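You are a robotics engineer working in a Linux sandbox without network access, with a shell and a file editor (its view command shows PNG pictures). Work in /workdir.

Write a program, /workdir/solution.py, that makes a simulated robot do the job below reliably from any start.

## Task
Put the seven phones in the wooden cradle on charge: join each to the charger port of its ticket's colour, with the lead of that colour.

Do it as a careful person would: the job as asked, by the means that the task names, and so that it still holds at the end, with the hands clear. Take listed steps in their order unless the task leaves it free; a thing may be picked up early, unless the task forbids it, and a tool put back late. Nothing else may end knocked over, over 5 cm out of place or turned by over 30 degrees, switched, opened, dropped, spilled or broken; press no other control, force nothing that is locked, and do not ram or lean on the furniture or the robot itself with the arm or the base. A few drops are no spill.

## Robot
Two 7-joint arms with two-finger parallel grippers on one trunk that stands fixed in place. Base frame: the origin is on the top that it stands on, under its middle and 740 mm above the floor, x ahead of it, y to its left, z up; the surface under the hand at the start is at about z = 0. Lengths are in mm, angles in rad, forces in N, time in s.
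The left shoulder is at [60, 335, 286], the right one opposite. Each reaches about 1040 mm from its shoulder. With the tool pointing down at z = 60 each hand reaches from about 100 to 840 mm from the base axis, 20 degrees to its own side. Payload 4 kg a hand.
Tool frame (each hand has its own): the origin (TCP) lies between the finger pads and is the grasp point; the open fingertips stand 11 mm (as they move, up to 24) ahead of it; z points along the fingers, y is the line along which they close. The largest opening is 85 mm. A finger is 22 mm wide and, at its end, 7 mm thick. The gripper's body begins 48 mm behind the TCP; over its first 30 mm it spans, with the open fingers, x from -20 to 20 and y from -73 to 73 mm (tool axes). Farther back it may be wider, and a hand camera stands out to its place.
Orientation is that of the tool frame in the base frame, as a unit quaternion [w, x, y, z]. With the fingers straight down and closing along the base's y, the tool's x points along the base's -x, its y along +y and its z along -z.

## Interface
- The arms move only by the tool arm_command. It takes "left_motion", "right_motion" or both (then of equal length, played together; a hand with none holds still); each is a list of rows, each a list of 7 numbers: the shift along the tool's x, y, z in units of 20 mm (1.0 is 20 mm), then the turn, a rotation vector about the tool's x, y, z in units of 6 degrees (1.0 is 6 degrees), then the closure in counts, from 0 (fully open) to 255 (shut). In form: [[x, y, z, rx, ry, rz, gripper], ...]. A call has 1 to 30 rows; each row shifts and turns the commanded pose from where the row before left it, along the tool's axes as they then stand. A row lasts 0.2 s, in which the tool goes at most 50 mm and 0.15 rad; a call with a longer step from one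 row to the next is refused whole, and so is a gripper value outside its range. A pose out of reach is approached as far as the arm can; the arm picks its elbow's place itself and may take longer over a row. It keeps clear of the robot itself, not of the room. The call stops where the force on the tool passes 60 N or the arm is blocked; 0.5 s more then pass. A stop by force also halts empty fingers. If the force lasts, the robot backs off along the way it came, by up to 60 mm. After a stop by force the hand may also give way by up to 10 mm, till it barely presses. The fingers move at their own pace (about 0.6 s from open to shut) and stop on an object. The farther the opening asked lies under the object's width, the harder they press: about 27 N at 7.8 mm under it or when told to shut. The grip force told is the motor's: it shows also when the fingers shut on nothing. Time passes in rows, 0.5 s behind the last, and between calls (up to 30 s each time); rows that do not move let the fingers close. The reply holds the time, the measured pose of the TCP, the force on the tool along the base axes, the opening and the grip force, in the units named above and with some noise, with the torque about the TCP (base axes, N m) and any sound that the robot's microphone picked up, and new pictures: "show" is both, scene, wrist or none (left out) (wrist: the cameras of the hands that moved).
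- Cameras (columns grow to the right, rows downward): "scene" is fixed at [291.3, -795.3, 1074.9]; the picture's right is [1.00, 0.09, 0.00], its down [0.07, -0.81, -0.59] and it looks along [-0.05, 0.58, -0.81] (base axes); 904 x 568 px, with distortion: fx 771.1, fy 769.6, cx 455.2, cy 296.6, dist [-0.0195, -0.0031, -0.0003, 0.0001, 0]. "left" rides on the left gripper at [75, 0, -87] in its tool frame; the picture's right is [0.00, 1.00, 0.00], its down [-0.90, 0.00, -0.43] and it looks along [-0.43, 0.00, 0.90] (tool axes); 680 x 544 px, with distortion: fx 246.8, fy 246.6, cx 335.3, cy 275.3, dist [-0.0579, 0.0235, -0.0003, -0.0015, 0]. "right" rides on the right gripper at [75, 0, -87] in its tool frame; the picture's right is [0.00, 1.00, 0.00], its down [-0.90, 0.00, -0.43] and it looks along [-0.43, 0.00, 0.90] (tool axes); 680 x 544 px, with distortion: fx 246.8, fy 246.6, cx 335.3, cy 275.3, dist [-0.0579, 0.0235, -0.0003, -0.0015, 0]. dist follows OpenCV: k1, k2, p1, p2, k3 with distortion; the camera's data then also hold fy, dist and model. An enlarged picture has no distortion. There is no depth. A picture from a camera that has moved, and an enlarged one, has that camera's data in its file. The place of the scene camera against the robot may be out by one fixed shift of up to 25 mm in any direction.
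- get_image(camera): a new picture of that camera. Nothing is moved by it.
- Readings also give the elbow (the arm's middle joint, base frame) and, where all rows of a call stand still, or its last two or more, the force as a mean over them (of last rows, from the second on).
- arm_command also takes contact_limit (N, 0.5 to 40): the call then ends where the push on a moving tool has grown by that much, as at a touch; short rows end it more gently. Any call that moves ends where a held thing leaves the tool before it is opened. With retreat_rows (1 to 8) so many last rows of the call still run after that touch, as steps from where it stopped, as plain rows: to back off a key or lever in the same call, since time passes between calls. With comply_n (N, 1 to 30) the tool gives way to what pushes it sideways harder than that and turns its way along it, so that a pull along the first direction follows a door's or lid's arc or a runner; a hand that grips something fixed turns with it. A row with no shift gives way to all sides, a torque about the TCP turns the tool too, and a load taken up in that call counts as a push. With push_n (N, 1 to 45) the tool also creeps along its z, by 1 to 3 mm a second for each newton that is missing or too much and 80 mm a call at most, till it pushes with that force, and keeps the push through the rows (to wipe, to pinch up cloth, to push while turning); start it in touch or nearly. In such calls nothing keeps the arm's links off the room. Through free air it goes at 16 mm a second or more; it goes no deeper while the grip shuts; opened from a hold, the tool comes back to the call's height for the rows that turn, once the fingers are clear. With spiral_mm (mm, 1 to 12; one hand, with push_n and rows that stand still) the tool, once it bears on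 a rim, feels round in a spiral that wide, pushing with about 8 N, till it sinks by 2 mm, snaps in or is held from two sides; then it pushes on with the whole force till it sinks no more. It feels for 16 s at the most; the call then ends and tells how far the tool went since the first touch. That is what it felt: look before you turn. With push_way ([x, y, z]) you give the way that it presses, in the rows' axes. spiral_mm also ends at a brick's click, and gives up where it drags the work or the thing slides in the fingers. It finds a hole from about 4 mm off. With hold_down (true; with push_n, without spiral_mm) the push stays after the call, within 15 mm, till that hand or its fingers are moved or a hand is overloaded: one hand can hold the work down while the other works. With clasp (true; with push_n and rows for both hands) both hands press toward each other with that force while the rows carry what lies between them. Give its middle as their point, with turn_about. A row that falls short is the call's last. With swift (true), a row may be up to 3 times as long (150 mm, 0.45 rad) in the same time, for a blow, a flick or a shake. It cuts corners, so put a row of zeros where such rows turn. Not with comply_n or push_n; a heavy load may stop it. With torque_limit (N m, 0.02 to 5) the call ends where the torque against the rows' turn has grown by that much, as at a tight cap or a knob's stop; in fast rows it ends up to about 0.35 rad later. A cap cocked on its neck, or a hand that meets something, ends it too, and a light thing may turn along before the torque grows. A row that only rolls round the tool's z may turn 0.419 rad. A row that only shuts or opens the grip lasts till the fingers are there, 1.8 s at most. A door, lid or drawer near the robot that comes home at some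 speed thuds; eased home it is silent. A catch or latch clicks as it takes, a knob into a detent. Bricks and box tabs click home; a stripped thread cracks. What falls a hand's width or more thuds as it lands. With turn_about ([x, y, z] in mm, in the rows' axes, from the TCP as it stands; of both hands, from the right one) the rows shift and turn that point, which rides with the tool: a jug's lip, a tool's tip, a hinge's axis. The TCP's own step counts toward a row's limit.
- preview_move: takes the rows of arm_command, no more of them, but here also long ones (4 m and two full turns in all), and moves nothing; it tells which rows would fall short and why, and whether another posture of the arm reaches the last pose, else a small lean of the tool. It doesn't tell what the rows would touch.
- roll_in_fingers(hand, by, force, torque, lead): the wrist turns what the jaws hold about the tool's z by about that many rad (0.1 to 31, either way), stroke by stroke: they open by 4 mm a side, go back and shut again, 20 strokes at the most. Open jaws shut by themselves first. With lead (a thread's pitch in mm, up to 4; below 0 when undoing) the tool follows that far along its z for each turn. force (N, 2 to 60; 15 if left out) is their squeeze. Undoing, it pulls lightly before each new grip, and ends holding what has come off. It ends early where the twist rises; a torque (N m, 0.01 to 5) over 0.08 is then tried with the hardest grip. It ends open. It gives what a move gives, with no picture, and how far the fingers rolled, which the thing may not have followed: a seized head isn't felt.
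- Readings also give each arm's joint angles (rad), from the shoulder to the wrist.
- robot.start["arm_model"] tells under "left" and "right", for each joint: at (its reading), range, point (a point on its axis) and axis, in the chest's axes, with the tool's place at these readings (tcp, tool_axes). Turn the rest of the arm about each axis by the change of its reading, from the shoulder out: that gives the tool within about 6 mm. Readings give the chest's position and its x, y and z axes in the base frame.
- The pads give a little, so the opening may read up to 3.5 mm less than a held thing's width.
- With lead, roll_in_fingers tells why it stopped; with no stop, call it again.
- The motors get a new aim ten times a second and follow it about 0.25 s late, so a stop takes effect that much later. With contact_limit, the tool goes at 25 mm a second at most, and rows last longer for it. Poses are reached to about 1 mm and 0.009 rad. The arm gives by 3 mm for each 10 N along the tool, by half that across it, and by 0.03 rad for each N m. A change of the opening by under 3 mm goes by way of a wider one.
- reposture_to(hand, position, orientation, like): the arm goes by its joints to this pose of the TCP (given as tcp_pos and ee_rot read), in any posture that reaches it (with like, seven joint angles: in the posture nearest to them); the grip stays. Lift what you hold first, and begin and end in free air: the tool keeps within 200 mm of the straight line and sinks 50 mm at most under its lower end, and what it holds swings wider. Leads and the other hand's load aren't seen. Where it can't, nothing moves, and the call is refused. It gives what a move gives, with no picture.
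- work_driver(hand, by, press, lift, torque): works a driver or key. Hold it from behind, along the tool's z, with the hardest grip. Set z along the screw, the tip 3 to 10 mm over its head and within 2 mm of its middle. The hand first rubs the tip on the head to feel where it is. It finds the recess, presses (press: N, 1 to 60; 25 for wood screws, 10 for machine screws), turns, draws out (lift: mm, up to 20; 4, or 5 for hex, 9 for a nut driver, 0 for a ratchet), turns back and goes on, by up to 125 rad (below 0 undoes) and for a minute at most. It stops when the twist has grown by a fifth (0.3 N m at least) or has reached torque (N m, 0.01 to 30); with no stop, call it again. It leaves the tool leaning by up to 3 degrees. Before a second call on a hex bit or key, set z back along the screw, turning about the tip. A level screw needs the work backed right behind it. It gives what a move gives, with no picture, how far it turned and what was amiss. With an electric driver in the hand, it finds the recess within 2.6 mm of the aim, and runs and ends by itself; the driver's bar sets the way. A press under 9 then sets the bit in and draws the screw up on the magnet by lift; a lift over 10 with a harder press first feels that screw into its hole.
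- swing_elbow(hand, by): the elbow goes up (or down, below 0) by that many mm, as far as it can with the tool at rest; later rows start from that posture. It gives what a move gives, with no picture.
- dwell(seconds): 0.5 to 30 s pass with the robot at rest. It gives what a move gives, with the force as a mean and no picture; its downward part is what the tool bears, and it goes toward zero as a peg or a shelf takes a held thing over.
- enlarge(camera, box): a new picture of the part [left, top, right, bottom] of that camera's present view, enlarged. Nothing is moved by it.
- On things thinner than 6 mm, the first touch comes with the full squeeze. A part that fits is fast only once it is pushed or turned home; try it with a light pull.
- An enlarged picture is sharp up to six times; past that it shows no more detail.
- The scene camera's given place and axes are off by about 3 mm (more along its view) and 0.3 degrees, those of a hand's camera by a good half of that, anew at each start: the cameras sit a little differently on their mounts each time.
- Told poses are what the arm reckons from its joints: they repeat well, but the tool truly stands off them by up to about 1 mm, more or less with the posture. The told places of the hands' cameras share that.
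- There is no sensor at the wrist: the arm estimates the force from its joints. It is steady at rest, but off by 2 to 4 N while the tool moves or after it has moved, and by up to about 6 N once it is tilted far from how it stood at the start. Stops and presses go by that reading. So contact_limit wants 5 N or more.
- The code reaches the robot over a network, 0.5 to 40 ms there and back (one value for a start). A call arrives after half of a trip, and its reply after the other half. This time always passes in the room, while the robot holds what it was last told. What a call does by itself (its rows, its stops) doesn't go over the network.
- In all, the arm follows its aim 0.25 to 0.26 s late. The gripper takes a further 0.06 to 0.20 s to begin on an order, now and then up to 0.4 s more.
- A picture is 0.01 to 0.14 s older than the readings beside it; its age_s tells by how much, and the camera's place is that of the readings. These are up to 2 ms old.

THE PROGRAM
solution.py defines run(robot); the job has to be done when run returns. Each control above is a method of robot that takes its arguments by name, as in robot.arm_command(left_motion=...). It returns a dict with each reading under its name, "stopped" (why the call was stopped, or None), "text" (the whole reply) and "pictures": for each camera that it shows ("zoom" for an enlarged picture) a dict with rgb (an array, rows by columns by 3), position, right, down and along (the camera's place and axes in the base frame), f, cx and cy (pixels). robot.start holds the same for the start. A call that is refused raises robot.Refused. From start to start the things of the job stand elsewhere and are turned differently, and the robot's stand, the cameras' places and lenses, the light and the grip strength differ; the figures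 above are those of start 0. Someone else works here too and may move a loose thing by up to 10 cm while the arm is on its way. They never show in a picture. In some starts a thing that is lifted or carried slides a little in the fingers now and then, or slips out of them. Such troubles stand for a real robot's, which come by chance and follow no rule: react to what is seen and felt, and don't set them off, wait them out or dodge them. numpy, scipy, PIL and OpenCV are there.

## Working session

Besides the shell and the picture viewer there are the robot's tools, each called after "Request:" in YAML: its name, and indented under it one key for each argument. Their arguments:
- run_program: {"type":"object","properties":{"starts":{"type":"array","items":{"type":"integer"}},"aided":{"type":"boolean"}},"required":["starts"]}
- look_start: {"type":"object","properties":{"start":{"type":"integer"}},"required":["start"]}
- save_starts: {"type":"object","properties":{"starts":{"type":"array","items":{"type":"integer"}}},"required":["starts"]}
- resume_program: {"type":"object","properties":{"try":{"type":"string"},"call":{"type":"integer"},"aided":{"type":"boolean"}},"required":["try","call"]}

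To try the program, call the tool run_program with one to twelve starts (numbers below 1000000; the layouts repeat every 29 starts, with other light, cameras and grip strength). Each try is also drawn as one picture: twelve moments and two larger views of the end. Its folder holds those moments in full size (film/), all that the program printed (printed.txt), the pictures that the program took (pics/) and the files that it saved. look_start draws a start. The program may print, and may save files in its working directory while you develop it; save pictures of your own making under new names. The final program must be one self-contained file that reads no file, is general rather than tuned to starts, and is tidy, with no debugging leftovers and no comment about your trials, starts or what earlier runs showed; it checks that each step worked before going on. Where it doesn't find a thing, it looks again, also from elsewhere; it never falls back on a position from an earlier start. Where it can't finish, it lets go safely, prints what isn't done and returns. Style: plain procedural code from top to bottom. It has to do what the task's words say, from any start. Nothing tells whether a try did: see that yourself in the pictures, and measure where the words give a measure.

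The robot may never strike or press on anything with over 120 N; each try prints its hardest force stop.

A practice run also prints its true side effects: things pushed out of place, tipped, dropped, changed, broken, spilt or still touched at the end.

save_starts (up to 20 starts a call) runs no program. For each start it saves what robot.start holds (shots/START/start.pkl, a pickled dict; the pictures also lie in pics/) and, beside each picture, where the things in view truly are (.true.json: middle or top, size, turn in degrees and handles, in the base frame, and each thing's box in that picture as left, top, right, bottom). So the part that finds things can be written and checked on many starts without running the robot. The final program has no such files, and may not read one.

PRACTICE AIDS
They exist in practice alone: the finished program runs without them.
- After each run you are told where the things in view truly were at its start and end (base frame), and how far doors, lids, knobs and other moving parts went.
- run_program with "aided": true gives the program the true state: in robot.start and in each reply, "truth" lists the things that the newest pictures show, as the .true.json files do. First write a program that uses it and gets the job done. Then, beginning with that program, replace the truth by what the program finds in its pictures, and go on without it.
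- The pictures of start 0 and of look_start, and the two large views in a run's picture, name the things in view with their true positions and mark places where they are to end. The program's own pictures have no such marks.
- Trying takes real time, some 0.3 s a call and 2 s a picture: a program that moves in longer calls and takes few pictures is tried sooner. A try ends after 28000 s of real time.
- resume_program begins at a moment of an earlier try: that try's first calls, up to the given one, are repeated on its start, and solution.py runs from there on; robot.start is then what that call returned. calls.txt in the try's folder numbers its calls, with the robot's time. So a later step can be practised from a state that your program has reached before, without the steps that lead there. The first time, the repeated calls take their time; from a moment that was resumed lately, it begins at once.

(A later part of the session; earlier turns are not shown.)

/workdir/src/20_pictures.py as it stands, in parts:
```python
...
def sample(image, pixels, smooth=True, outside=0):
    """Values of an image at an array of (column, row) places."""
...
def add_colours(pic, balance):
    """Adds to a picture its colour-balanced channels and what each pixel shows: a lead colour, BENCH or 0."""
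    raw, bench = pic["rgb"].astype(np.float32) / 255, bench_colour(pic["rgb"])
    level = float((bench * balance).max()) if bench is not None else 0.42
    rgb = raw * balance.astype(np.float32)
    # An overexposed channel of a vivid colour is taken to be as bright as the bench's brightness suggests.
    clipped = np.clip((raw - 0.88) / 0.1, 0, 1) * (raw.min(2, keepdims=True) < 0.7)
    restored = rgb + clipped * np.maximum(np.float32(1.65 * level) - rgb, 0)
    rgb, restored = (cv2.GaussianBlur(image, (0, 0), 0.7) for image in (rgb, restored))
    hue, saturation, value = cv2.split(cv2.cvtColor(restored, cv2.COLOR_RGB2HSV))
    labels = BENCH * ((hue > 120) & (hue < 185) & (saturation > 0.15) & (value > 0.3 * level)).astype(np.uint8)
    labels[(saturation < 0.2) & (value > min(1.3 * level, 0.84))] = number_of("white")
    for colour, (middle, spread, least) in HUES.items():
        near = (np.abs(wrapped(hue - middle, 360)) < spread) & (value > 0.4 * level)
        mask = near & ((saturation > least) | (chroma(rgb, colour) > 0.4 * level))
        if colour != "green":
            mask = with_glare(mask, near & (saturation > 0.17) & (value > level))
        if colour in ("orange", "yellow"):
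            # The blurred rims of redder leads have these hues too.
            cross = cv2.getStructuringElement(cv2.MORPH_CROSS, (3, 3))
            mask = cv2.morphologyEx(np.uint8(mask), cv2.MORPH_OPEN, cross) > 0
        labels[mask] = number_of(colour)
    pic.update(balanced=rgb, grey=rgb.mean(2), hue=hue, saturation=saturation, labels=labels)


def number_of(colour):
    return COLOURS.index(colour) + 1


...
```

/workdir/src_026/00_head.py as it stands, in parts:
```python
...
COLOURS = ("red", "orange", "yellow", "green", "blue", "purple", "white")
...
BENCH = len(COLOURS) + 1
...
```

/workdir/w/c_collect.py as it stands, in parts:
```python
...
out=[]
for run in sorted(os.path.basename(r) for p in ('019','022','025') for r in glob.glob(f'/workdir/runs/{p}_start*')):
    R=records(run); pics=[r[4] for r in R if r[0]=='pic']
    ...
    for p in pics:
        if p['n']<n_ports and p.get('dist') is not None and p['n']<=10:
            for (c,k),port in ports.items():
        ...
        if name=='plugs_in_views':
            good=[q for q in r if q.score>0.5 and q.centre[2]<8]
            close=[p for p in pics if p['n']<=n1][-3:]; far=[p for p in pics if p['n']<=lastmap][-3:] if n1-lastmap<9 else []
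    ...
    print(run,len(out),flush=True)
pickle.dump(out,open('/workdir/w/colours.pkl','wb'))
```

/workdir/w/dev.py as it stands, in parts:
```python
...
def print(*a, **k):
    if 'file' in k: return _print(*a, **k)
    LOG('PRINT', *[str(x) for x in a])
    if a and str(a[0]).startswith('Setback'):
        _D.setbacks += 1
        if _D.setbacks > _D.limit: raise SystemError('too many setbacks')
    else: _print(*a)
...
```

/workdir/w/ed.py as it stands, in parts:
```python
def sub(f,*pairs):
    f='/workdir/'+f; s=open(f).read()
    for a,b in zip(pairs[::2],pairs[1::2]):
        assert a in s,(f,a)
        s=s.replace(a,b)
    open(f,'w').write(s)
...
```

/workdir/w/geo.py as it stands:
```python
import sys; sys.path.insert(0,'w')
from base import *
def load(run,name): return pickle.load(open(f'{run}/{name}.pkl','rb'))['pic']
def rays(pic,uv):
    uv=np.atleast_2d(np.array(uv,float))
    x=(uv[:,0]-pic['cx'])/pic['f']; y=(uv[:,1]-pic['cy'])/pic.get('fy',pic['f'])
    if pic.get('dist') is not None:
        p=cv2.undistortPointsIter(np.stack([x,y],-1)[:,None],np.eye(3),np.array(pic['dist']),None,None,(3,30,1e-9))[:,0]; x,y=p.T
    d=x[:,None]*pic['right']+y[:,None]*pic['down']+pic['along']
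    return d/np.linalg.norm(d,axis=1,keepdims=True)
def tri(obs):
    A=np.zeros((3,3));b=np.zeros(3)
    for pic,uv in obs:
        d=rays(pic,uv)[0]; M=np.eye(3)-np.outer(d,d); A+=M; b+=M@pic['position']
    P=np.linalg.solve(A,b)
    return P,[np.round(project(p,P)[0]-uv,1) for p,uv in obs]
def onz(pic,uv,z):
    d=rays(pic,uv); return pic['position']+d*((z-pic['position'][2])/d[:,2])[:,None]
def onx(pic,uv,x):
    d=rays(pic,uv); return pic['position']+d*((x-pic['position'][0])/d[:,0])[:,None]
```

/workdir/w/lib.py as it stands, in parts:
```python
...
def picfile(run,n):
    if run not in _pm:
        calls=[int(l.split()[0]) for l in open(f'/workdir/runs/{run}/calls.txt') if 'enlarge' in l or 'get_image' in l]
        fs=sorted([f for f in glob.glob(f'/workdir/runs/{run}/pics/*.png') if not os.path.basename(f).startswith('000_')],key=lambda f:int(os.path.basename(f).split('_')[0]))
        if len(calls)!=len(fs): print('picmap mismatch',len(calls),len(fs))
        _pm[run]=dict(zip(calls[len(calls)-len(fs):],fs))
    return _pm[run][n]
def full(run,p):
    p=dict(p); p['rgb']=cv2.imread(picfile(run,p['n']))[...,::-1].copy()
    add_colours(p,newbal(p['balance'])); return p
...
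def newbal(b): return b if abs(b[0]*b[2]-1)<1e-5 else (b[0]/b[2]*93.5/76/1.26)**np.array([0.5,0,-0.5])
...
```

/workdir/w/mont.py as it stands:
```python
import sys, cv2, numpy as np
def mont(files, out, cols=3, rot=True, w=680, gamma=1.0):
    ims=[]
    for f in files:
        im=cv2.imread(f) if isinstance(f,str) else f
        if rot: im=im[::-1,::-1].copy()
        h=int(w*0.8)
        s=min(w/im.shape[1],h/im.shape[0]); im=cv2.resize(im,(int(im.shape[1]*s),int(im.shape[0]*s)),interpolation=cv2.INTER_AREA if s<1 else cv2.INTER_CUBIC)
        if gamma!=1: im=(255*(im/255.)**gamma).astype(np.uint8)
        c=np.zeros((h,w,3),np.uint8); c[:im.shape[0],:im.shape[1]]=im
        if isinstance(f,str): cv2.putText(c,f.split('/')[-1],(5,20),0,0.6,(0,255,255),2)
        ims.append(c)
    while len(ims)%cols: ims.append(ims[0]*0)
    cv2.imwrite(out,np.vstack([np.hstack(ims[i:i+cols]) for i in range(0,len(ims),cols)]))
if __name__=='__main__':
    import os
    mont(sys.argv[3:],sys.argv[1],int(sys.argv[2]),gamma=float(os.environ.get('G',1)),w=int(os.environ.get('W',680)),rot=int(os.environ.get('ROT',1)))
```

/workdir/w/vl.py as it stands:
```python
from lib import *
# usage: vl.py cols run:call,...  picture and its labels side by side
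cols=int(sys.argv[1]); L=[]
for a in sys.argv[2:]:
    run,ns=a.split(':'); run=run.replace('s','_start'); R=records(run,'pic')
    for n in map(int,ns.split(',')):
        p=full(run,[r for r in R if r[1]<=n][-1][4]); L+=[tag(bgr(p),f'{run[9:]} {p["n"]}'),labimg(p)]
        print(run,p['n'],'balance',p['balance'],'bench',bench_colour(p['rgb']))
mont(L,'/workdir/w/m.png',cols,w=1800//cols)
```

View /workdir/w/m.png

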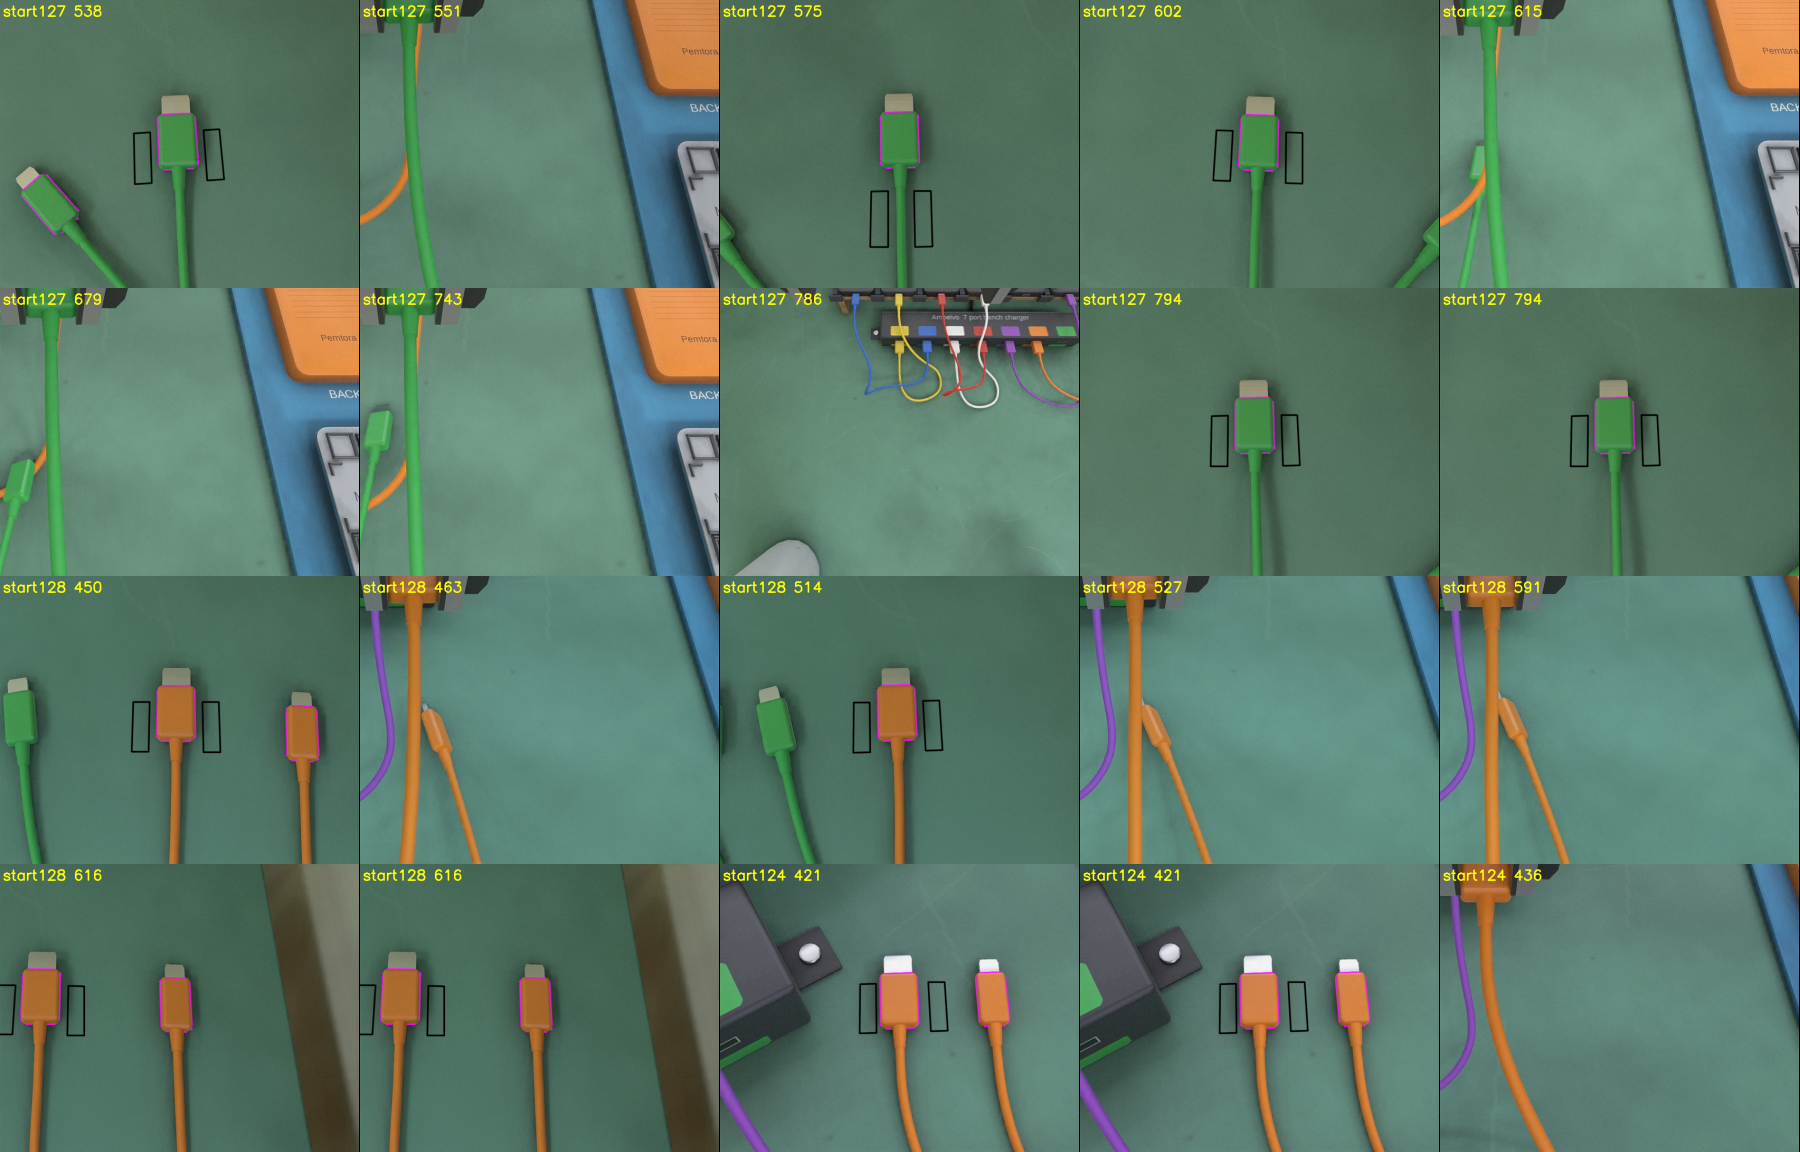

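```bash
cd /workdir && cat w/resume.py; cat w/_res.py | head -40; python3 w/lg.py 026_start127 551 603; python3 w/lg.py 026_start110 501 592; python3 w/vl.py 4 026s110:532,534,536,542,546,548,556,564
```

```text
# usage: resume.py RUN CALL body.py  -> builds solution.py that restores the job as it was at CALL and runs body(job)
from lib import *
import base64,subprocess
run,n,body=sys.argv[1],int(sys.argv[2]),sys.argv[3]
jobs=[r for r in records(run) if r[3] and hasattr(r[3][0],'hands') and r[1]<=n]
r=max(jobs,key=lambda r:r[1]); print('job from',r[0],r[1])
open('/workdir/w/_res.py','w').write('''
import base64 as _b64
def _run(robot):
    job = _pickle.loads(_b64.b64decode(%r))
    pics = {h.name: robot.r.get_image(camera=h.name)["pictures"][h.name] for h in job.hands}
    _D.n = %d + 2; _D.wall = job.charger.centre[1] + 500
    for h in job.hands:
        h.robot, h.lens = robot, pics[h.name]
        take_readings(h, robot.r.dwell(seconds=0.5)); _D.n += 1
    job.setbacks = (Setback, robot.Refused)
    if not hasattr(job, 'leads'): job.leads = {c: SimpleNamespace(steps=0, tries=0, lowered=0, put_aside=0, twisted=False) for c in COLOURS}
    body(job)
'''%(base64.b64encode(pickle.dumps(r[3][0])).decode(),n)+open(body).read())
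subprocess.run(['/workdir/w/build.sh','w/_res.py'])

import base64 as _b64
def _run(robot):
    job = _pickle.loads(_b64.b64decode('gASVHhEAAAAAAACMBXR5cGVzlIwPU2ltcGxlTmFtZXNwYWNllJOUKVKUfZQojAVoYW5kc5RdlChoAilSlH2UKIwEbmFtZZSMBGxlZnSUjARzaWRllEsBjAhzaG91bGRlcpSMFm51bXB5Ll9jb3JlLm11bHRpYXJyYXmUjAxfcmVjb25zdHJ1Y3SUk5SMBW51bXB5lIwHbmRhcnJheZSTlEsAhZRDAWKUh5RSlChLAUsDhZRoEIwFZHR5cGWUk5SMAmY4lImIh5RSlChLA4wBPJROTk5K/////0r/////SwB0lGKJQxgAAAAAAABOQAAAAAAA8HRAAAAAAADgcUCUdJRijARncmlwlEv/jARoZWxklGgCKVKUfZQojAZjb2xvdXKUjAZ5ZWxsb3eUjARraW5klIwEd2lkZZSMBXdpZHRolGgNjAZzY2FsYXKUk5RoGYwCZjiUiYiHlFKUKEsDaB1OTk5K/////0r/////SwB0lGJDCAAAAAAAADBAlIaUUpSMBXJlYWR5lGgraBmMAmIxlImIh5RSlChLA4wBfJROTk5K/////0r/////SwB0lGJDAQGUhpRSlIwGY2VudHJllGgPaBJLAIWUaBSHlFKUKEsBSwOFlGgciUMYP1F9VsC4AsAAAAAAAAAAAMzMzMzMTDRAlHSUYowEYXhlc5RoD2gSSwCFlGgUh5RSlChLAUsDSwOGlGgciUNI/f//////779gxDjYR/xrvAAAAAAAAAAAYMQ42Ef8azz9///////vPwAAAAAAAAAAAAAAAAAAAAAAAAAAAAAAAP7//////++/lHSUYnVijAxjYW1lcmFfZXJyb3KUaA9oEksAhZRoFIeUUpQoSwFLA4WUaByJQxhhdWODo6nev1iZd8XYmZ8/aQz9Ws66yr+UdJRijAdiYWxhbmNllGgPaBJLAIWUaBSHlFKUKEsBSwOFlGgciUMYD55hW2EH8D8AAAAAAADwP+P5Xhz89u4/lHSUYowLZWxib3dfbGltaXSUaCtoLkMIMNpyNVufeUCUhpRSlIwJaGVhcmRfcG9wlIloQ2gPaBJLAIWUaBSHlFKUKEsBSwNLA4aUaByJQ0iRpELO+//vvwd1MK1LYmC/MwfDbfXGwL4HdTCtS2JgvyFJhZz3/+8/B3UwrUtiYD8zB8Nt9cbAvgd1MK1LYmA/kaRCzvv/77+UdJRijAhwb3NpdGlvbpRoD2gSSwCFlGgUh5RSlChLAUsDhZRoHIlDGGZmZmZmHndAzczMzMwMVEAzMzMzM1NhQJR0lGKMBWZvcmNllGgPaBJLAIWUaBSHlFKUKEsBSwOFlGgciUMYMzMzMzMz078zMzMzMzPTP5qZmZmZmck/lHSUYowGam9pbnRzlF2UKEc/23S8an7520c/3S8an752yUe/1ZFocrAgxUc//pul41P3z0c/yhysCDEm6Uc/6crAgxJumEdAAhysCDEm6WWMBWVsYm93lF2UKEdAbKMzMzMzM0dAcDAAAAAAAEdAhMmZmZmZmmVoKUdAMBmZmZmZmnViaAIpUpR9lChoCYwFcmlnaHSUaAtK/////2gMaA9oEksAhZRoFIeUUpQoSwFLA4WUaByJQxgAAAAAAABOQAAAAAAA8HTAAAAAAADgcUCUdJRiaCFLAGgiTmhKaA9oEksAhZRoFIeUUpQoSwFLA4WUaByJQxhLPYN4xo0KQCzIFezCfOW/H9fFE7keB8CUdJRiaFFoD2gSSwCFlGgUh5RSlChLAUsDhZRoHIlDGMpMrJjWYfA/AAAAAAAA8D9XYjGm1XztP5R0lGJoWEd/8AAAAAAAAGhciWhDaA9oEksAhZRoFIeUUpQoSwFLA0sDhpRoHIlDSMYMNj+P9dC/n+Q1IyDb7j8gCBBOPN9jP5/kNSMg2+4/zFL1qm310D8jm2NA2RFqPyAIEE4832M/I5tjQNkRaj8Do9817//vv5R0lGJoY2gPaBJLAIWUaBSHlFKUKEsBSwOFlGgciUMYAAAAAABAb0DNzMzMzESAwJqZmZmZQXBAlHSUYmhqaA9oEksAhZRoFIeUUpQoSwFLA4WUaByJQxhmZmZmZmb2v5qZmZmZmfk/AAAAAAAAAACUdJRiaHFdlChHv+N87ZFocrBHv6R64UeuFHtHP8dLxqfvnbJHQAB41P3ztkZHP2iTdLxqfvpHP/HvnbItDlZHQAUKPXCj1wplaHNdlChHQEYAAAAAAABHwHRgAAAAAABHQIYQAAAAAABlaClHQFVAAAAA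AAB1YmWMB2NoYXJnZXKUaAIpUpR9lChoPGgPaBJLAIWUaBSHlFKUKEsBSwOFlGgciUMYmfum6mUGeUAK1MJESoJRwAAAAAAAADpAlHSUYmhDaA9oEksAhZRoFIeUUpQoSwFLA0sDhpRoHIlDSIxlnY/s/+8/JHPy/8WicT8AAAAAAAAAACRz8v/FonG/jGWdj+z/7z8AAAAAAAAAgAAAAAAAAACAAAAAAAAAAAAAAAAAAADwP5R0lGJ1YowGc2VhdGVklI+UjAZtaXNzZWSUXZSMCHNldGJhY2tzlE5OhpSMBXBvcnRzlH2UKIwFZ3JlZW6UaCiGlGgCKVKUfZQoaDxoD2gSSwCFlGgUh5RSlChLAUsDhZRoHIlDGMJOi4oQ/HhAo65AhRiBa8AAAAAAAAA6QJR0lGJoQ2ipdWKMBm9yYW5nZZRoKIaUaAIpUpR9lChoPGgPaBJLAIWUaBSHlFKUKEsBSwOFlGgciUMYCjM/VYL/eEAZ7aC5HEFlwAAAAAAAADpAlHSUYmhDaA9oEksAhZRoFIeUUpQoSwFLA0sDhpRoHIlDSIxlnY/s/+8/JHPy/8WicT8AAAAAAAAAACRz8v/FonG/jGWdj+z/7z8AAAAAAAAAgAAAAAAAAACAAAAAAAAAAAAAAAAAAADwP5R0lGJ1YowGcHVycGxllGgohpRoAilSlH2UKGg8aA9oEksAhZRoFIeUUpQoSwFLA4WUaByJQxhSF/Mf9AJ5QB5XAtxBAl7AAAAAAAAAOkCUdJRiaENoD2gSSwCFlGgUh5RSlChLAUsDSwOGlGgciUNIjGWdj+z/7z8kc/L/xaJxPwAAAAAAAAAAJHPy/8Wicb+MZZ2P7P/vPwAAAAAAAACAAAAAAAAAAIAAAAAAAAAAAAAAAAAAAPA/lHSUYnVijANyZWSUaCiGlGgCKVKUfZQoaDxoD2gSSwCFlGgUh5RSlChLAUsDhZRoHIlDGJr7puplBnlACtTCREqCUcAAAAAAAAA6QJR0lGJoQ2gPaBJLAIWUaBSHlFKUKEsBSwNLA4aUaByJQ0iMZZ2P7P/vPyRz8v/FonE/AAAAAAAAAAAkc/L/xaJxv4xlnY/s/+8/AAAAAAAAAIAAAAAAAAAAgAAAAAAAAAAAAAAAAAAA8D+UdJRidWKMBGJsdWWUaCiGlGgCKVKUfZQoaDxoD2gSSwCFlGgUh5RSlChLAUsDhZRoHIlDGCrEDoBJDXlAeMjwppP2PUAAAAAAAAA6QJR0lGJoQ2gPaBJLAIWUaBSHlFKUKEsBSwNLA4aUaByJQ0iMZZ2P7P/vPyRz8v/FonE/AAAAAAAAAAAkc/L/xaJxv4xlnY/s/+8/AAAAAAAAAIAAAAAAAAAAgAAAAAAAAAAAAAAAAAAA8D+UdJRidWJoJmgohpRoAilSlH2UKGg8aA9oEksAhZRoFIeUUpQoSwFLA4WUaByJQxhyqMJKuxB5QDK1+4Cc/VNAAAAAAAAAOkCUdJRiaENoD2gSSwCFlGgUh5RSlChLAUsDSwOGlGgciUNIjGWdj+z/7z8kc/L/xaJxPwAAAAAAAAAAJHPy/8Wicb+MZZ2P7P/vPwAAAAAAAACAAAAAAAAAAIAAAAAAAAAAAAAAAAAAAPA/lHSUYnVijAV3aGl0ZZRoKIaUaAIpUpR9lChoPGgPaBJLAIWUaBSHlFKUKEsBSwOFlGgciUMY4t9atdcJeUDYQw22Sgk0wAAAAAAAADpAlHSUYmhDaA9oEksAhZRoFIeUUpQoSwFLA0sDhpRoHIlDSIxlnY/s/+8/JHPy/8WicT8AAAAAAAAAACRz8v/FonG/jGWdj+z/7z8AAAAAAAAAgAAAAAAAAACAAAAAAAAAAAAAAAAAAADwP5R0lGJ1Ymi/jAZuYXJyb3eUhpRoAilSlH2UKGg8aA9oEksAhZRoFIeUUpQoSwFLA4WUaByJQxjUvjNa41t9QFLXexCInXLAAAAAAAAgUkCUdJRiaENoD2gSSwCFlGgUh5RSlChLAUsDSwOGlGgciUNIu+7pq/j/7z+dAOG1KahlPwAAAAAAAAAAnQDhtSmoZb+77umr+P/vPwAAAAAAAACAAAAAAAAAAIAAAAAAAAAAAAAAAAAAAPA/lHSUYnViaM9qHgEAAIaUaAIpUpR9lChoPGgPaBJLAIWUaBSHlFKUKEsBSwOFlGgciUMYeqhoUBpffUBJp1JkErtrwAAAAAAAIFJAlHSUYmhDaA9oEksAhZRoFIeUUpQoSwFLA0sDhpRoHIlDSLvu6av4/+8/nQDhtSmoZT8AAAAAAAAAAJ0A4bUpqGW/u+7pq/j/7z8AAAAAAAAAgAAAAAAAAACAAAAAAAAAAAAAAAAAAADwP5R0lGJ1Ymi1ah4BAACGlGgCKVKUfZQoaDxo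D2gSSwCFlGgUh5RSlChLAUsDhZRoHIlDGB+SnUZRYn1A7Z+tpxQ7YsAAAAAAACBSQJR0lGJoQ2gPaBJLAIWUaBSHlFKUKEsBSwNLA4aUaByJQ0i77umr+P/vP50A4bUpqGU/AAAAAAAAAACdAOG1Kahlv7vu6av4/+8/AAAAAAAAAIAAAAAAAAAAgAAAAAAAAAAAAAAAAAAA8D+UdJRidWJo32oeAQAAhpRoAilSlH2UKGg8aA9oEksAhZRoFIeUUpQoSwFLA4WUaByJQxhpZQczv2h9QGDZjTPanBhAAAAAAAAgUkCUdJRiaENoD2gSSwCFlGgUh5RSlChLAUsDSwOGlGgciUNIu+7pq/j/7z+dAOG1KahlPwAAAAAAAAAAnQDhtSmoZb+77umr+P/vPwAAAAAAAACAAAAAAAAAAIAAAAAAAAAAAAAAAAAAAPA/lHSUYnViaCZqHgEAAIaUaAIpUpR9lChoPGgPaBJLAIWUaBSHlFKUKEsBSwOFlGgciUMYDk88KfZrfUBO7IIcyYlUQAAAAAAAIFJAlHSUYmhDaA9oEksAhZRoFIeUUpQoSwFLA0sDhpRoHIlDSLvu6av4/+8/nQDhtSmoZT8AAAAAAAAAAJ0A4bUpqGW/u+7pq/j/7z8AAAAAAAAAgAAAAAAAAACAAAAAAAAAAAAAAAAAAADwP5R0lGJ1Ymjvah4BAACGlGgCKVKUfZQoaDxoD2gSSwCFlGgUh5RSlChLAUsDhZRoHIlDGLQ4cR8tb31Ag33mSuLEY0AAAAAAACBSQJR0lGJoQ2gPaBJLAIWUaBSHlFKUKEsBSwNLA4aUaByJQ0i77umr+P/vP50A4bUpqGU/AAAAAAAAAACdAOG1Kahlv7vu6av4/+8/AAAAAAAAAIAAAAAAAAAAgAAAAAAAAAAAAAAAAAAA8D+UdJRidWJqDgEAAGoeAQAAhpRoAilSlH2UKGg8aA9oEksAhZRoFIeUUpQoSwFLA4WUaByJQxjEe9I8iGV9QCIxEdYtdlHAAAAAAAAgUkCUdJRiaENoD2gSSwCFlGgUh5RSlChLAUsDSwOGlGgciUNIu+7pq/j/7z+dAOG1KahlPwAAAAAAAAAAnQDhtSmoZb+77umr+P/vPwAAAAAAAACAAAAAAAAAAIAAAAAAAAAAAAAAAAAAAPA/lHSUYnVidXViLg=='))
    pics = {h.name: robot.r.get_image(camera=h.name)["pictures"][h.name] for h in job.hands}
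    _D.n = 104 + 2; _D.wall = job.charger.centre[1] + 500
    for h in job.hands:
        h.robot, h.lens = robot, pics[h.name]
        take_readings(h, robot.r.dwell(seconds=0.5)); _D.n += 1
    job.setbacks = (Setback, robot.Refused)
    if not hasattr(job, 'leads'): job.leads = {c: SimpleNamespace(steps=0, tries=0, lowered=0, put_aside=0, twisted=False) for c in COLOURS}
    body(job)
def body(job):
    hand = job.hands[0]; port = job.ports['yellow', 'wide']; ahead = port.axes[:, 0]
    push = dict(push_n=15, push_way=(ahead @ hand.axes).tolist())
    def state(t, r=None):
        LOG('STATE', t, hand.position - port.centre, hand.force, seat_gap(look_at(hand, port.centre - 12 * X, 66), port, 'yellow', 'wide'), r['text'][-300:] if r else '')
    state('start')
    state('press', play(hand, still_rows(hand, 5), **push))
    state('dwell', play(hand, still_rows(hand, 3)))
    state('pull', shift(hand, -7 * ahead, rest=2))
    state('pull', shift(hand, -2 * ahead, rest=2))
    state('press', play(hand, still_rows(hand, 5), **push))
    release(hand); state('released')
    job.seated.add(('yellow', 'wide'))
    back_off(hand, port, np.zeros(3))
    looks_seated(job, 'yellow', 'wide')
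    work_on(job, 'yellow')
    check_seats(job)
    for kind in BODY: plug_in(job, unplug(job, 'yellow', kind))
    check_seats(job)
#551 plug_lies_near = False
#551 free_strip = 150.83
#551 >lay_out left 150.83
#551 >lay_aside left 150.83
#561 move left [523.8 504.4 25.2] F [0.2 0.2 -0.7] w 16.10
#563 >work_on green
#569 >start_lead green
#569 guesses_on = (<green wide [523.0 509.8 3.] ypr[96. -0. 0.] s1.00>, <green narrow [450.0 466.8 3.] ypr[138. -0. 0.] s1.00>, <green narrow [538.0 395.8 3.] ypr[-42. -0. 0.] s0.67>)
#575 seen = (<green wide [523.1 510.1 3.2] ypr[96.9 -0.2 -2.2] s0.72>)
#575 plan_grip = <[526.9 478.1 24.2] ypr[-96.2 -0. 0.] o10.6 held=<green wide w3.6 rFalse [-32.2 0. 20.2] ypr[0. -0. 0.]> room=2.5 s9.88>
#577 move left [527.3 478.2 24.1] F [-0.4 -0.9 -0.2] w 10.80
#578 picked w 3.10
#579 free_strip = 235.83
#579 >lay_out left 235.83
#579 >lay_aside left 235.83
#588 move left [598.1 477.6 25.4] F [-0.9 -0.8 0.7] w 3.10
#590 >work_on green
#596 >start_lead green
#596 guesses_on = (<green wide [593.0 510.8 3.] ypr[96. -0. 0.] s0.94>, <green narrow [673.0 482.8 3.] ypr[48. -0. 0.] s1.00>, <green narrow [600.0 398.8 3.] ypr[-90. -0. 0.] s0.68>)
#602 seen = (<green wide [593.1 509.7 4.3] ypr[93.8 -5.5 -0.] s0.64>)
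#602 plan_grip = <[593.4 504.7 24.7] ypr[-93.8 -0. 0.] o23.0 held=<green wide w16.0 rTrue [-5. -0. 20.7] ypr[0. -0. 0.]> room=2.5 s7.20>
#501 >start_lead orange
#501 guesses_on = (<orange wide [338.0 -196.2 3.] ypr[-6. -0. 0.] s1.00>, <orange narrow [350.0 -229.2 3.] ypr[6. -0. 0.] s1.00>)
#508 seen = (<orange narrow [342.7 -230.7 3.9] ypr[6.2 -0.7 0.2] s0.32>, <orange wide [328.3 -195.8 3.5] ypr[-5.5 0.9 3.1] s0.31>)
#508 plan_grip = <[323.3 -195.3 24.7] ypr[5.5 -0. 0.] o23.0 held=<orange wide w16.0 rTrue [-5. 0. 20.7] ypr[0. -0. 0.]> room=2.5 s7.20>
#510 move right [323.8 -195.7 24.6] F [1.5 -0.6 0.5] w 22.80
#511 picked w 16.00
#520 plug_lies_near = True
#522 way_past_cables = [0. 0. 0.]
#524 held <orange wide w16.0 rTrue [-14.7 1.4 20.7] ypr[0. -0. 0.]> pic524
#524 port = ([399.5 -70.0 26.], 0.54)
#526 move right [373.9 -70.3 47.7] F [-11.6 0.8 4.] w 16.0 heard: snap
#527 move right [374.1 -70.3 47.2] F [-13.4 2.1 1.] w 16.00
#530 plug_in = True
#530 >work_on orange
#530 >finish_lead orange narrow
#536 seen = (<orange wide [333.4 -175.3 7.4] ypr[-26.4 -0.6 93.4] s0.32>)
#536 PRINT Setback: no plug of the orange lead was found that can be gripped
#536 >work_on orange
#536 >finish_lead orange narrow
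#543 guesses_on = (<orange narrow [345.0 -177.2 3.] ypr[-24. -0. 0.] s0.98>, <orange wide [391.0 -67.2 3.] ypr[0. -0. 0.] s0.67>)
#550 seen = ()
#556 seen = ()
#556 PRINT Setback: no plug of the orange lead was found that can be gripped
#556 >work_on orange
#556 >finish_lead orange narrow
#563 guesses_on = (<orange narrow [345.0 -177.2 3.] ypr[-24. -0. 0.] s0.97>, <orange narrow [388.0 -70.2 3.] ypr[-6. -0. 0.] s0.68>)
#570 seen = (<orange narrow [345.8 -178.8 3.9] ypr[-25.9 -1.3 4.] s0.74>)
#570 plan_grip = <[341.3 -176.6 24.7] ypr[25.9 -0. 0.] o19.5 held=<orange narrow w12.5 rTrue [-5. 0. 21.7] ypr[0. -0. 0.]> room=2.5 s5.20>
#572 move right [340.5 -176. 25.6] F [-0.2 0.1 -0.7] w 19.20
#573 picked w 12.40
#576 way_past_cables = [0. 0. 0.]
#578 held <orange narrow w12.5 rTrue [-5.5 0.1 22.6] ypr[0. -0. 0.]> pic578
#578 port = ([469.8 -197.9 72.5], 0.86)
#580 move right [454.1 -197.8 94.8] F [-9.8 -0.7 1.2] w 12.4 heard: snap
#581 move right [454.4 -197.8 95.] F [-16.1 0.3 4.2] w 12.40
#584 plug_in = True
#584 >work_on green
#591 >start_lead green
#591 guesses_on = (<green wide [515.0 511.8 3.] ypr[90. -0. 0.] s1.00>, <green narrow [567.0 504.8 3.] ypr[84. -0. 0.] s1.00>)
026_start110 532 balance [0.98 1.   1.02] bench [0.59 0.82 0.72]
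026_start110 534 balance [0.98 1.   1.02] bench [0.6  0.84 0.74]
026_start110 536 balance [0.98 1.   1.02] bench [0.65 0.91 0.8 ]
026_start110 541 balance [0.99 1.   1.01] bench [0.51 0.72 0.64]
026_start110 546 balance [0.98 1.   1.02] bench [0.63 0.89 0.78]
026_start110 548 balance [0.98 1.   1.02] bench [0.53 0.74 0.64]
026_start110 556 balance [0.98 1.   1.02] bench [0.47 0.66 0.58]
026_start110 563 balance [0.99 1.   1.01] bench [0.54 0.77 0.68]
```

View /workdir/w/m.png

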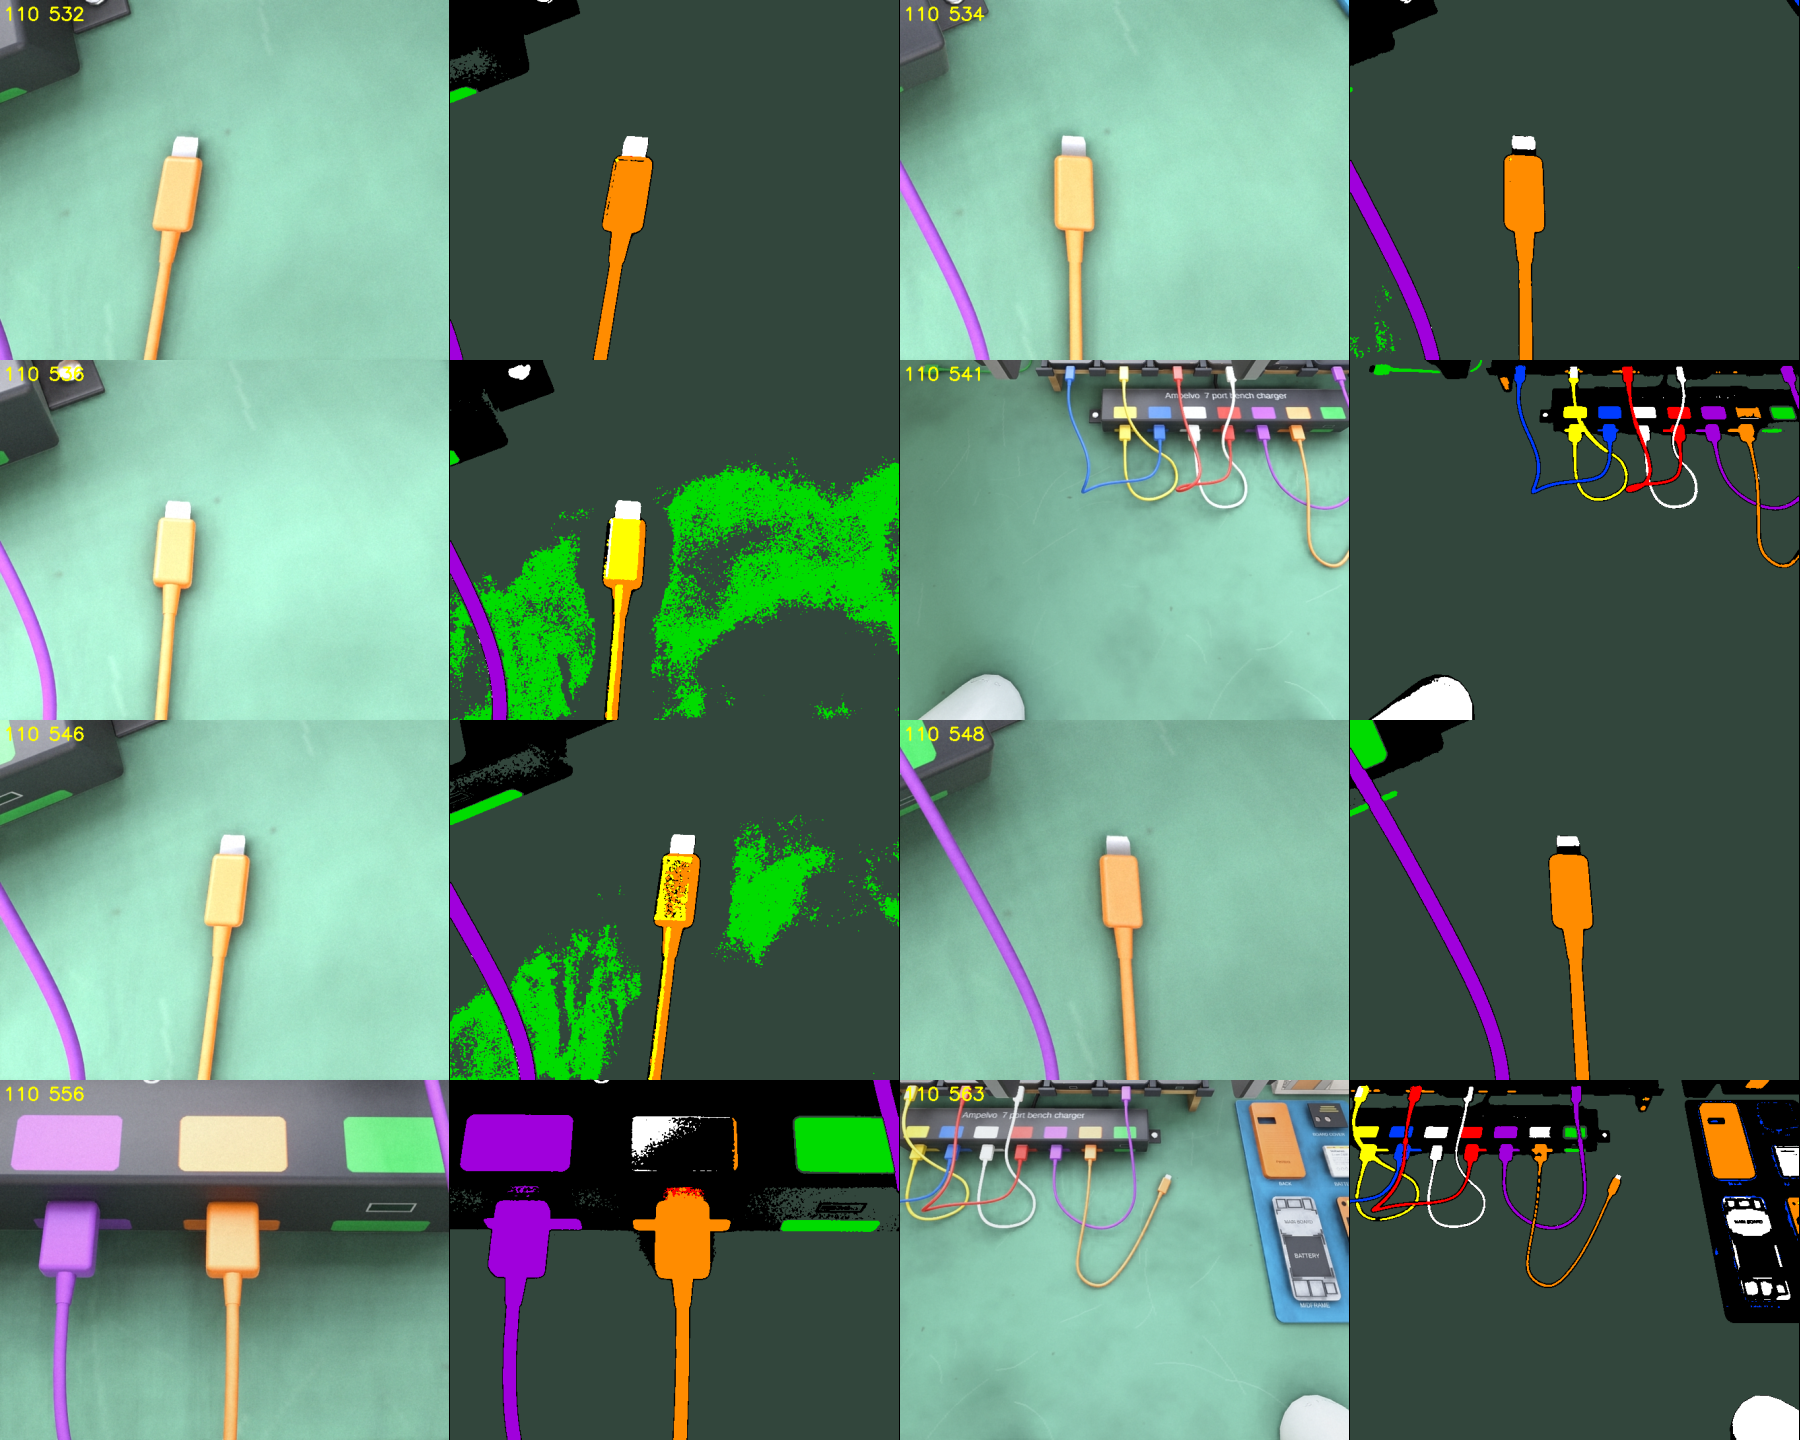

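```bash
cd /workdir/w && sed -i "s/for p in ('019','022','025')/for p in ('022','025','026')/; s/if p\['n'\]<n_ports and p.get('dist') is not None and p\['n'\]<=10:/if False:/; s/if q.score>0.5 and q.centre\[2\]<8/if q.score>0.3 and q.centre[2]<5.5 and abs(angles_of(q.axes)[2])<0.2/" c_collect.py && python3 c_collect.py | tail -1 && cat > c_plot2.py <<'E'
from lib import *
D=pickle.load(open('colours.pkl','rb'))
def panel(S,title,W=450,H=430):
    im=np.full((H,W,3),30,np.uint8)
    P=lambda x,y:(int((x-0.25)/0.75*(W-1)),int(H-1-y/1.03*(H-1)))
    for x in np.arange(0.3,1,0.1): cv2.line(im,P(x,0),P(x,1),(70,70,70)); cv2.putText(im,'%.1f'%x,(P(x,0)[0]+2,H-4),0,0.4,(255,255,255))
    for y in np.arange(0.1,1.01,0.1): cv2.line(im,P(0,y),P(1,y),(70,70,70)); cv2.putText(im,'%.1f'%y,(2,P(0,y)[1]-2),0,0.4,(255,255,255))
    for b,c in S:
        for k,col in enumerate(((80,80,255),(80,255,80),(255,140,60))): cv2.circle(im,P(b,c[k]),1,col,-1)
    cv2.putText(im,title,(40,18),0,0.6,(255,255,255),1); return im
L=[]
for c in COLOURS:
    L.append(panel([(d['bench'][1],np.median(d['rgb'],0)) for d in D if d['src']=='close' and d['colour']==c and np.isfinite(d['bench']).all()],c))
L.append(panel([(d['bench'][1],d['bench']) for d in D if d['src']=='close' and np.isfinite(d['bench']).all()],'bench'))
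cv2.imwrite('m.png',np.vstack([np.hstack(L[:4]),np.hstack(L[4:])]))
E
python3 c_plot2.py
```

```text
026_start131 8041
```

View /workdir/w/m.png

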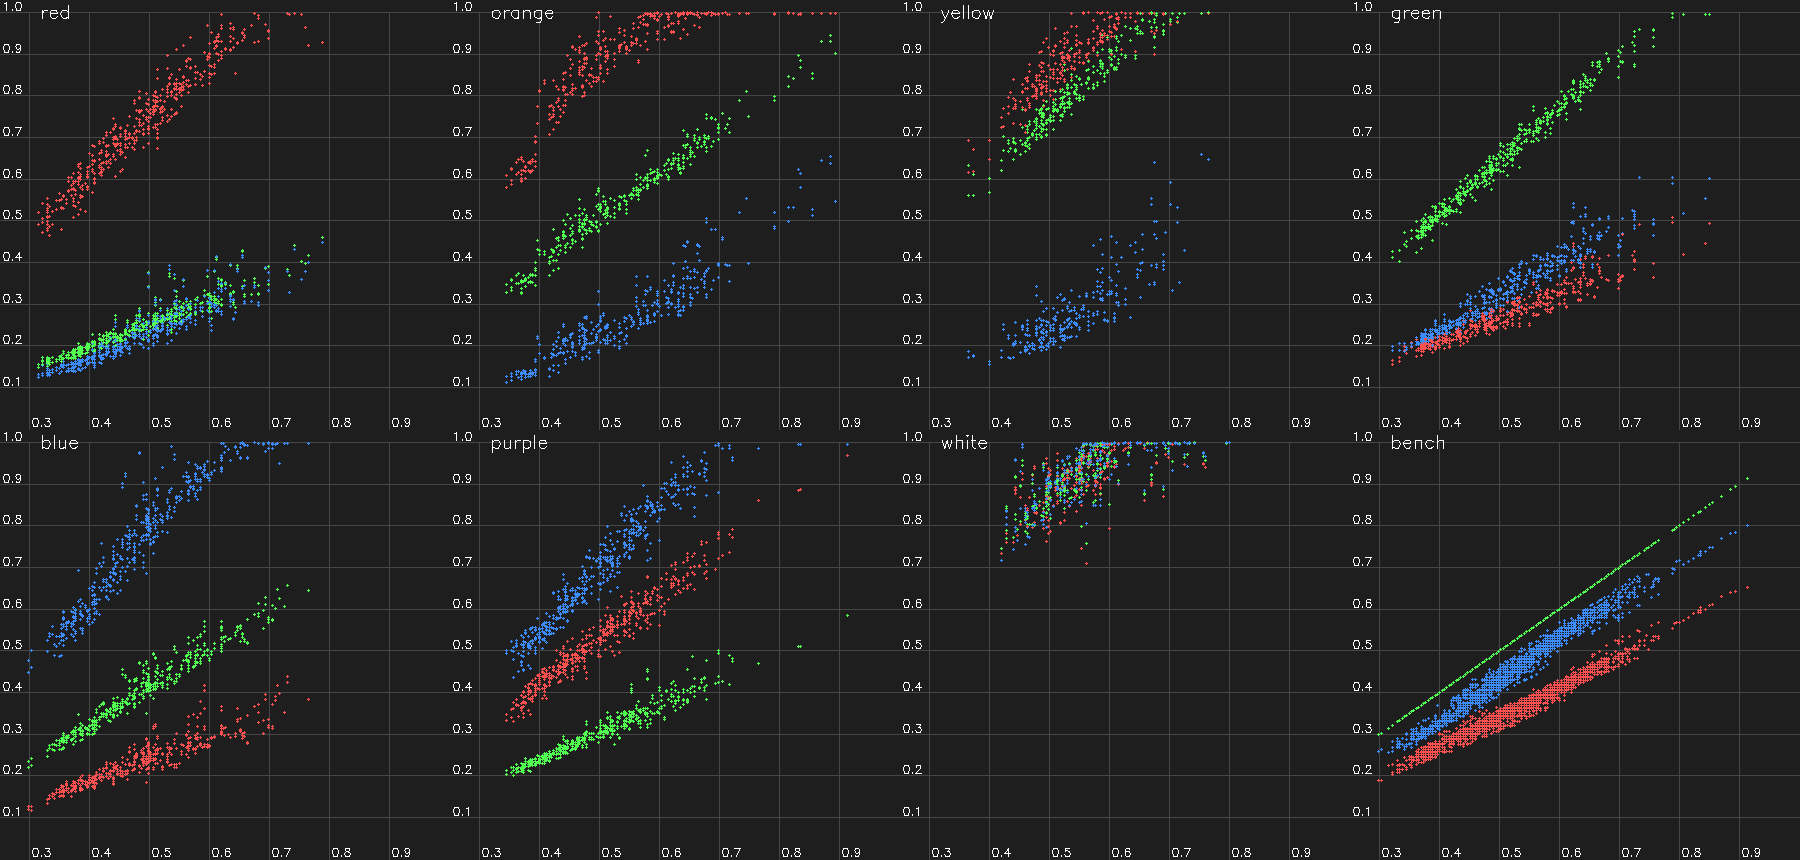

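```bash
cd /workdir/w && cat > e.py <<'E'
from ed import *
sub('src/20_pictures.py','''    clipped = np.clip((raw - 0.88) / 0.1, 0, 1) * (raw.min(2, keepdims=True) < 0.7)
''','''    top = max(np.percentile(raw[::2, ::2], 99.95), 0.92)
    clipped = np.clip((raw - np.float32(top - 0.06)) / 0.05, 0, 1) * (raw[..., 1:].min(2, keepdims=True) < 0.73)
''')
E
python3 e.py; cat > c_eval2.py <<'E'
from lib import *
import collections
old={}
for f in sorted(glob.glob('/workdir/src_026/*.py'))[:2]: exec(open(f).read(),old)
D=pickle.load(open('colours.pkl','rb'))
G=collections.defaultdict(list)
for d in D:
    if np.isfinite(d['bench']).all(): G[d['run'],d['n']].append(d)
keys=[k for i,k in enumerate(G) if G[k][0]['bench'][1]>0.7 or G[k][0]['bench'][1]>0.6 and i%4==0 or i%25==0]
print(len(G),len(keys)); res=[]; bench=[]
for run,n in keys:
    ds=G[run,n]; rgb0=cv2.imread(picfile(run,n))[...,::-1].copy(); lev=ds[0]['bench'][1]; bal=newbal(ds[0]['balance'])
    for target in (0,0.88) if 0.66<lev<0.85 else (0,):
        rgb=np.clip(rgb0*(target/lev),0,255).astype(np.uint8) if target else rgb0
        a,b=dict(rgb=rgb),dict(rgb=rgb); old['add_colours'](a,bal); add_colours(b,bal)
        if not target: ref=b['labels']==BENCH
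        bench.append((target,run,n,*[1-(p['labels'][ref]==BENCH).mean() for p in (a,b)]))
        for d in ds:
            s=[sample(p['labels'],d['px'],smooth=False)==number_of(d['colour']) for p in (a,b)]
            if 'cable' in d['src']: s=[x.reshape(5,3).any(1) for x in s]
            res.append((run,n,d['src'],d['colour'],s[0].mean(),s[1].mean(),target))
for t in (0,0.88):
    print('target',t,'bench lost>3%',[sum(b[k]>0.03 for b in bench if b[0]==t) for k in (3,4)],'of',sum(b[0]==t for b in bench))
    for src in sorted({r[2] for r in res}):
        print('%-12s'%src,*['%s %d: %d>%d '%(c[:3],len(x),(x[:,0]<0.7).sum(),(x[:,1]<0.7).sum()) for c in COLOURS if len(x:=np.array([r[4:6] for r in res if r[2]==src and r[3]==c and r[6]==t]))])
print('worse',[(r[0][1:3]+'s'+r[0][9:],)+r[1:4] for r in res if r[5]<0.7<=r[4] and not r[6]][:20])
print('bad',[(r[0][1:3]+'s'+r[0][9:],)+r[1:4]+r[6:] for r in res if r[5]<0.7 and r[2] in('close',)][:30])
E
time python3 c_eval2.py
```

```text
2493 357
target 0 bench lost>3% [np.int64(4), np.int64(0)] of 357
close        red 31: 0>0  ora 58: 3>1  yel 39: 0>0  gre 54: 0>0  blu 34: 0>0  pur 44: 0>0  whi 49: 0>0 
close_cable  red 31: 0>0  ora 51: 0>0  yel 38: 0>0  gre 54: 0>0  blu 34: 0>0  pur 42: 0>0  whi 49: 0>0 
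map          red 22: 0>0  ora 32: 0>0  yel 19: 0>0  gre 48: 0>0  blu 44: 0>0  pur 46: 0>0  whi 31: 0>0 
map_cable    red 21: 0>0  ora 32: 2>2  yel 20: 0>0  gre 45: 0>0  blu 44: 0>0  pur 46: 1>1  whi 32: 1>1 
target 0.88 bench lost>3% [np.int64(147), np.int64(0)] of 181
close        red 11: 0>0  ora 26: 9>2  yel 13: 0>0  gre 24: 0>1  blu 14: 0>9  pur 12: 0>0  whi 29: 0>0 
close_cable  red 11: 0>0  ora 23: 0>0  yel 13: 0>0  gre 24: 0>0  blu 14: 0>0  pur 11: 0>0  whi 29: 0>0 
map          red 12: 0>0  ora 30: 0>0  yel 9: 0>0  gre 26: 0>1  blu 21: 0>1  pur 24: 0>0  whi 21: 0>0 
map_cable    red 12: 0>0  ora 30: 2>2  yel 9: 0>0  gre 25: 0>0  blu 21: 0>0  pur 24: 0>0  whi 22: 0>0 
worse []
bad [('25s109', 197, 'close', 'blue', 0.88), ('25s118', 201, 'close', 'blue', 0.88), ('26s110', 55, 'close', 'blue', 0.88), ('26s110', 55, 'close', 'blue', 0.88), ('26s110', 222, 'close', 'blue', 0.88), ('26s110', 226, 'close', 'blue', 0.88), ('26s110', 508, 'close', 'orange', 0), ('26s125', 59, 'close', 'blue', 0.88), ('26s125', 59, 'close', 'blue', 0.88), ('26s125', 226, 'close', 'blue', 0.88), ('26s129', 429, 'close', 'orange', 0.88), ('26s129', 429, 'close', 'orange', 0.88), ('26s129', 516, 'close', 'green', 0.88)]
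real	4m42.780s
user	4m37.265s
sys	0m5.014s
```

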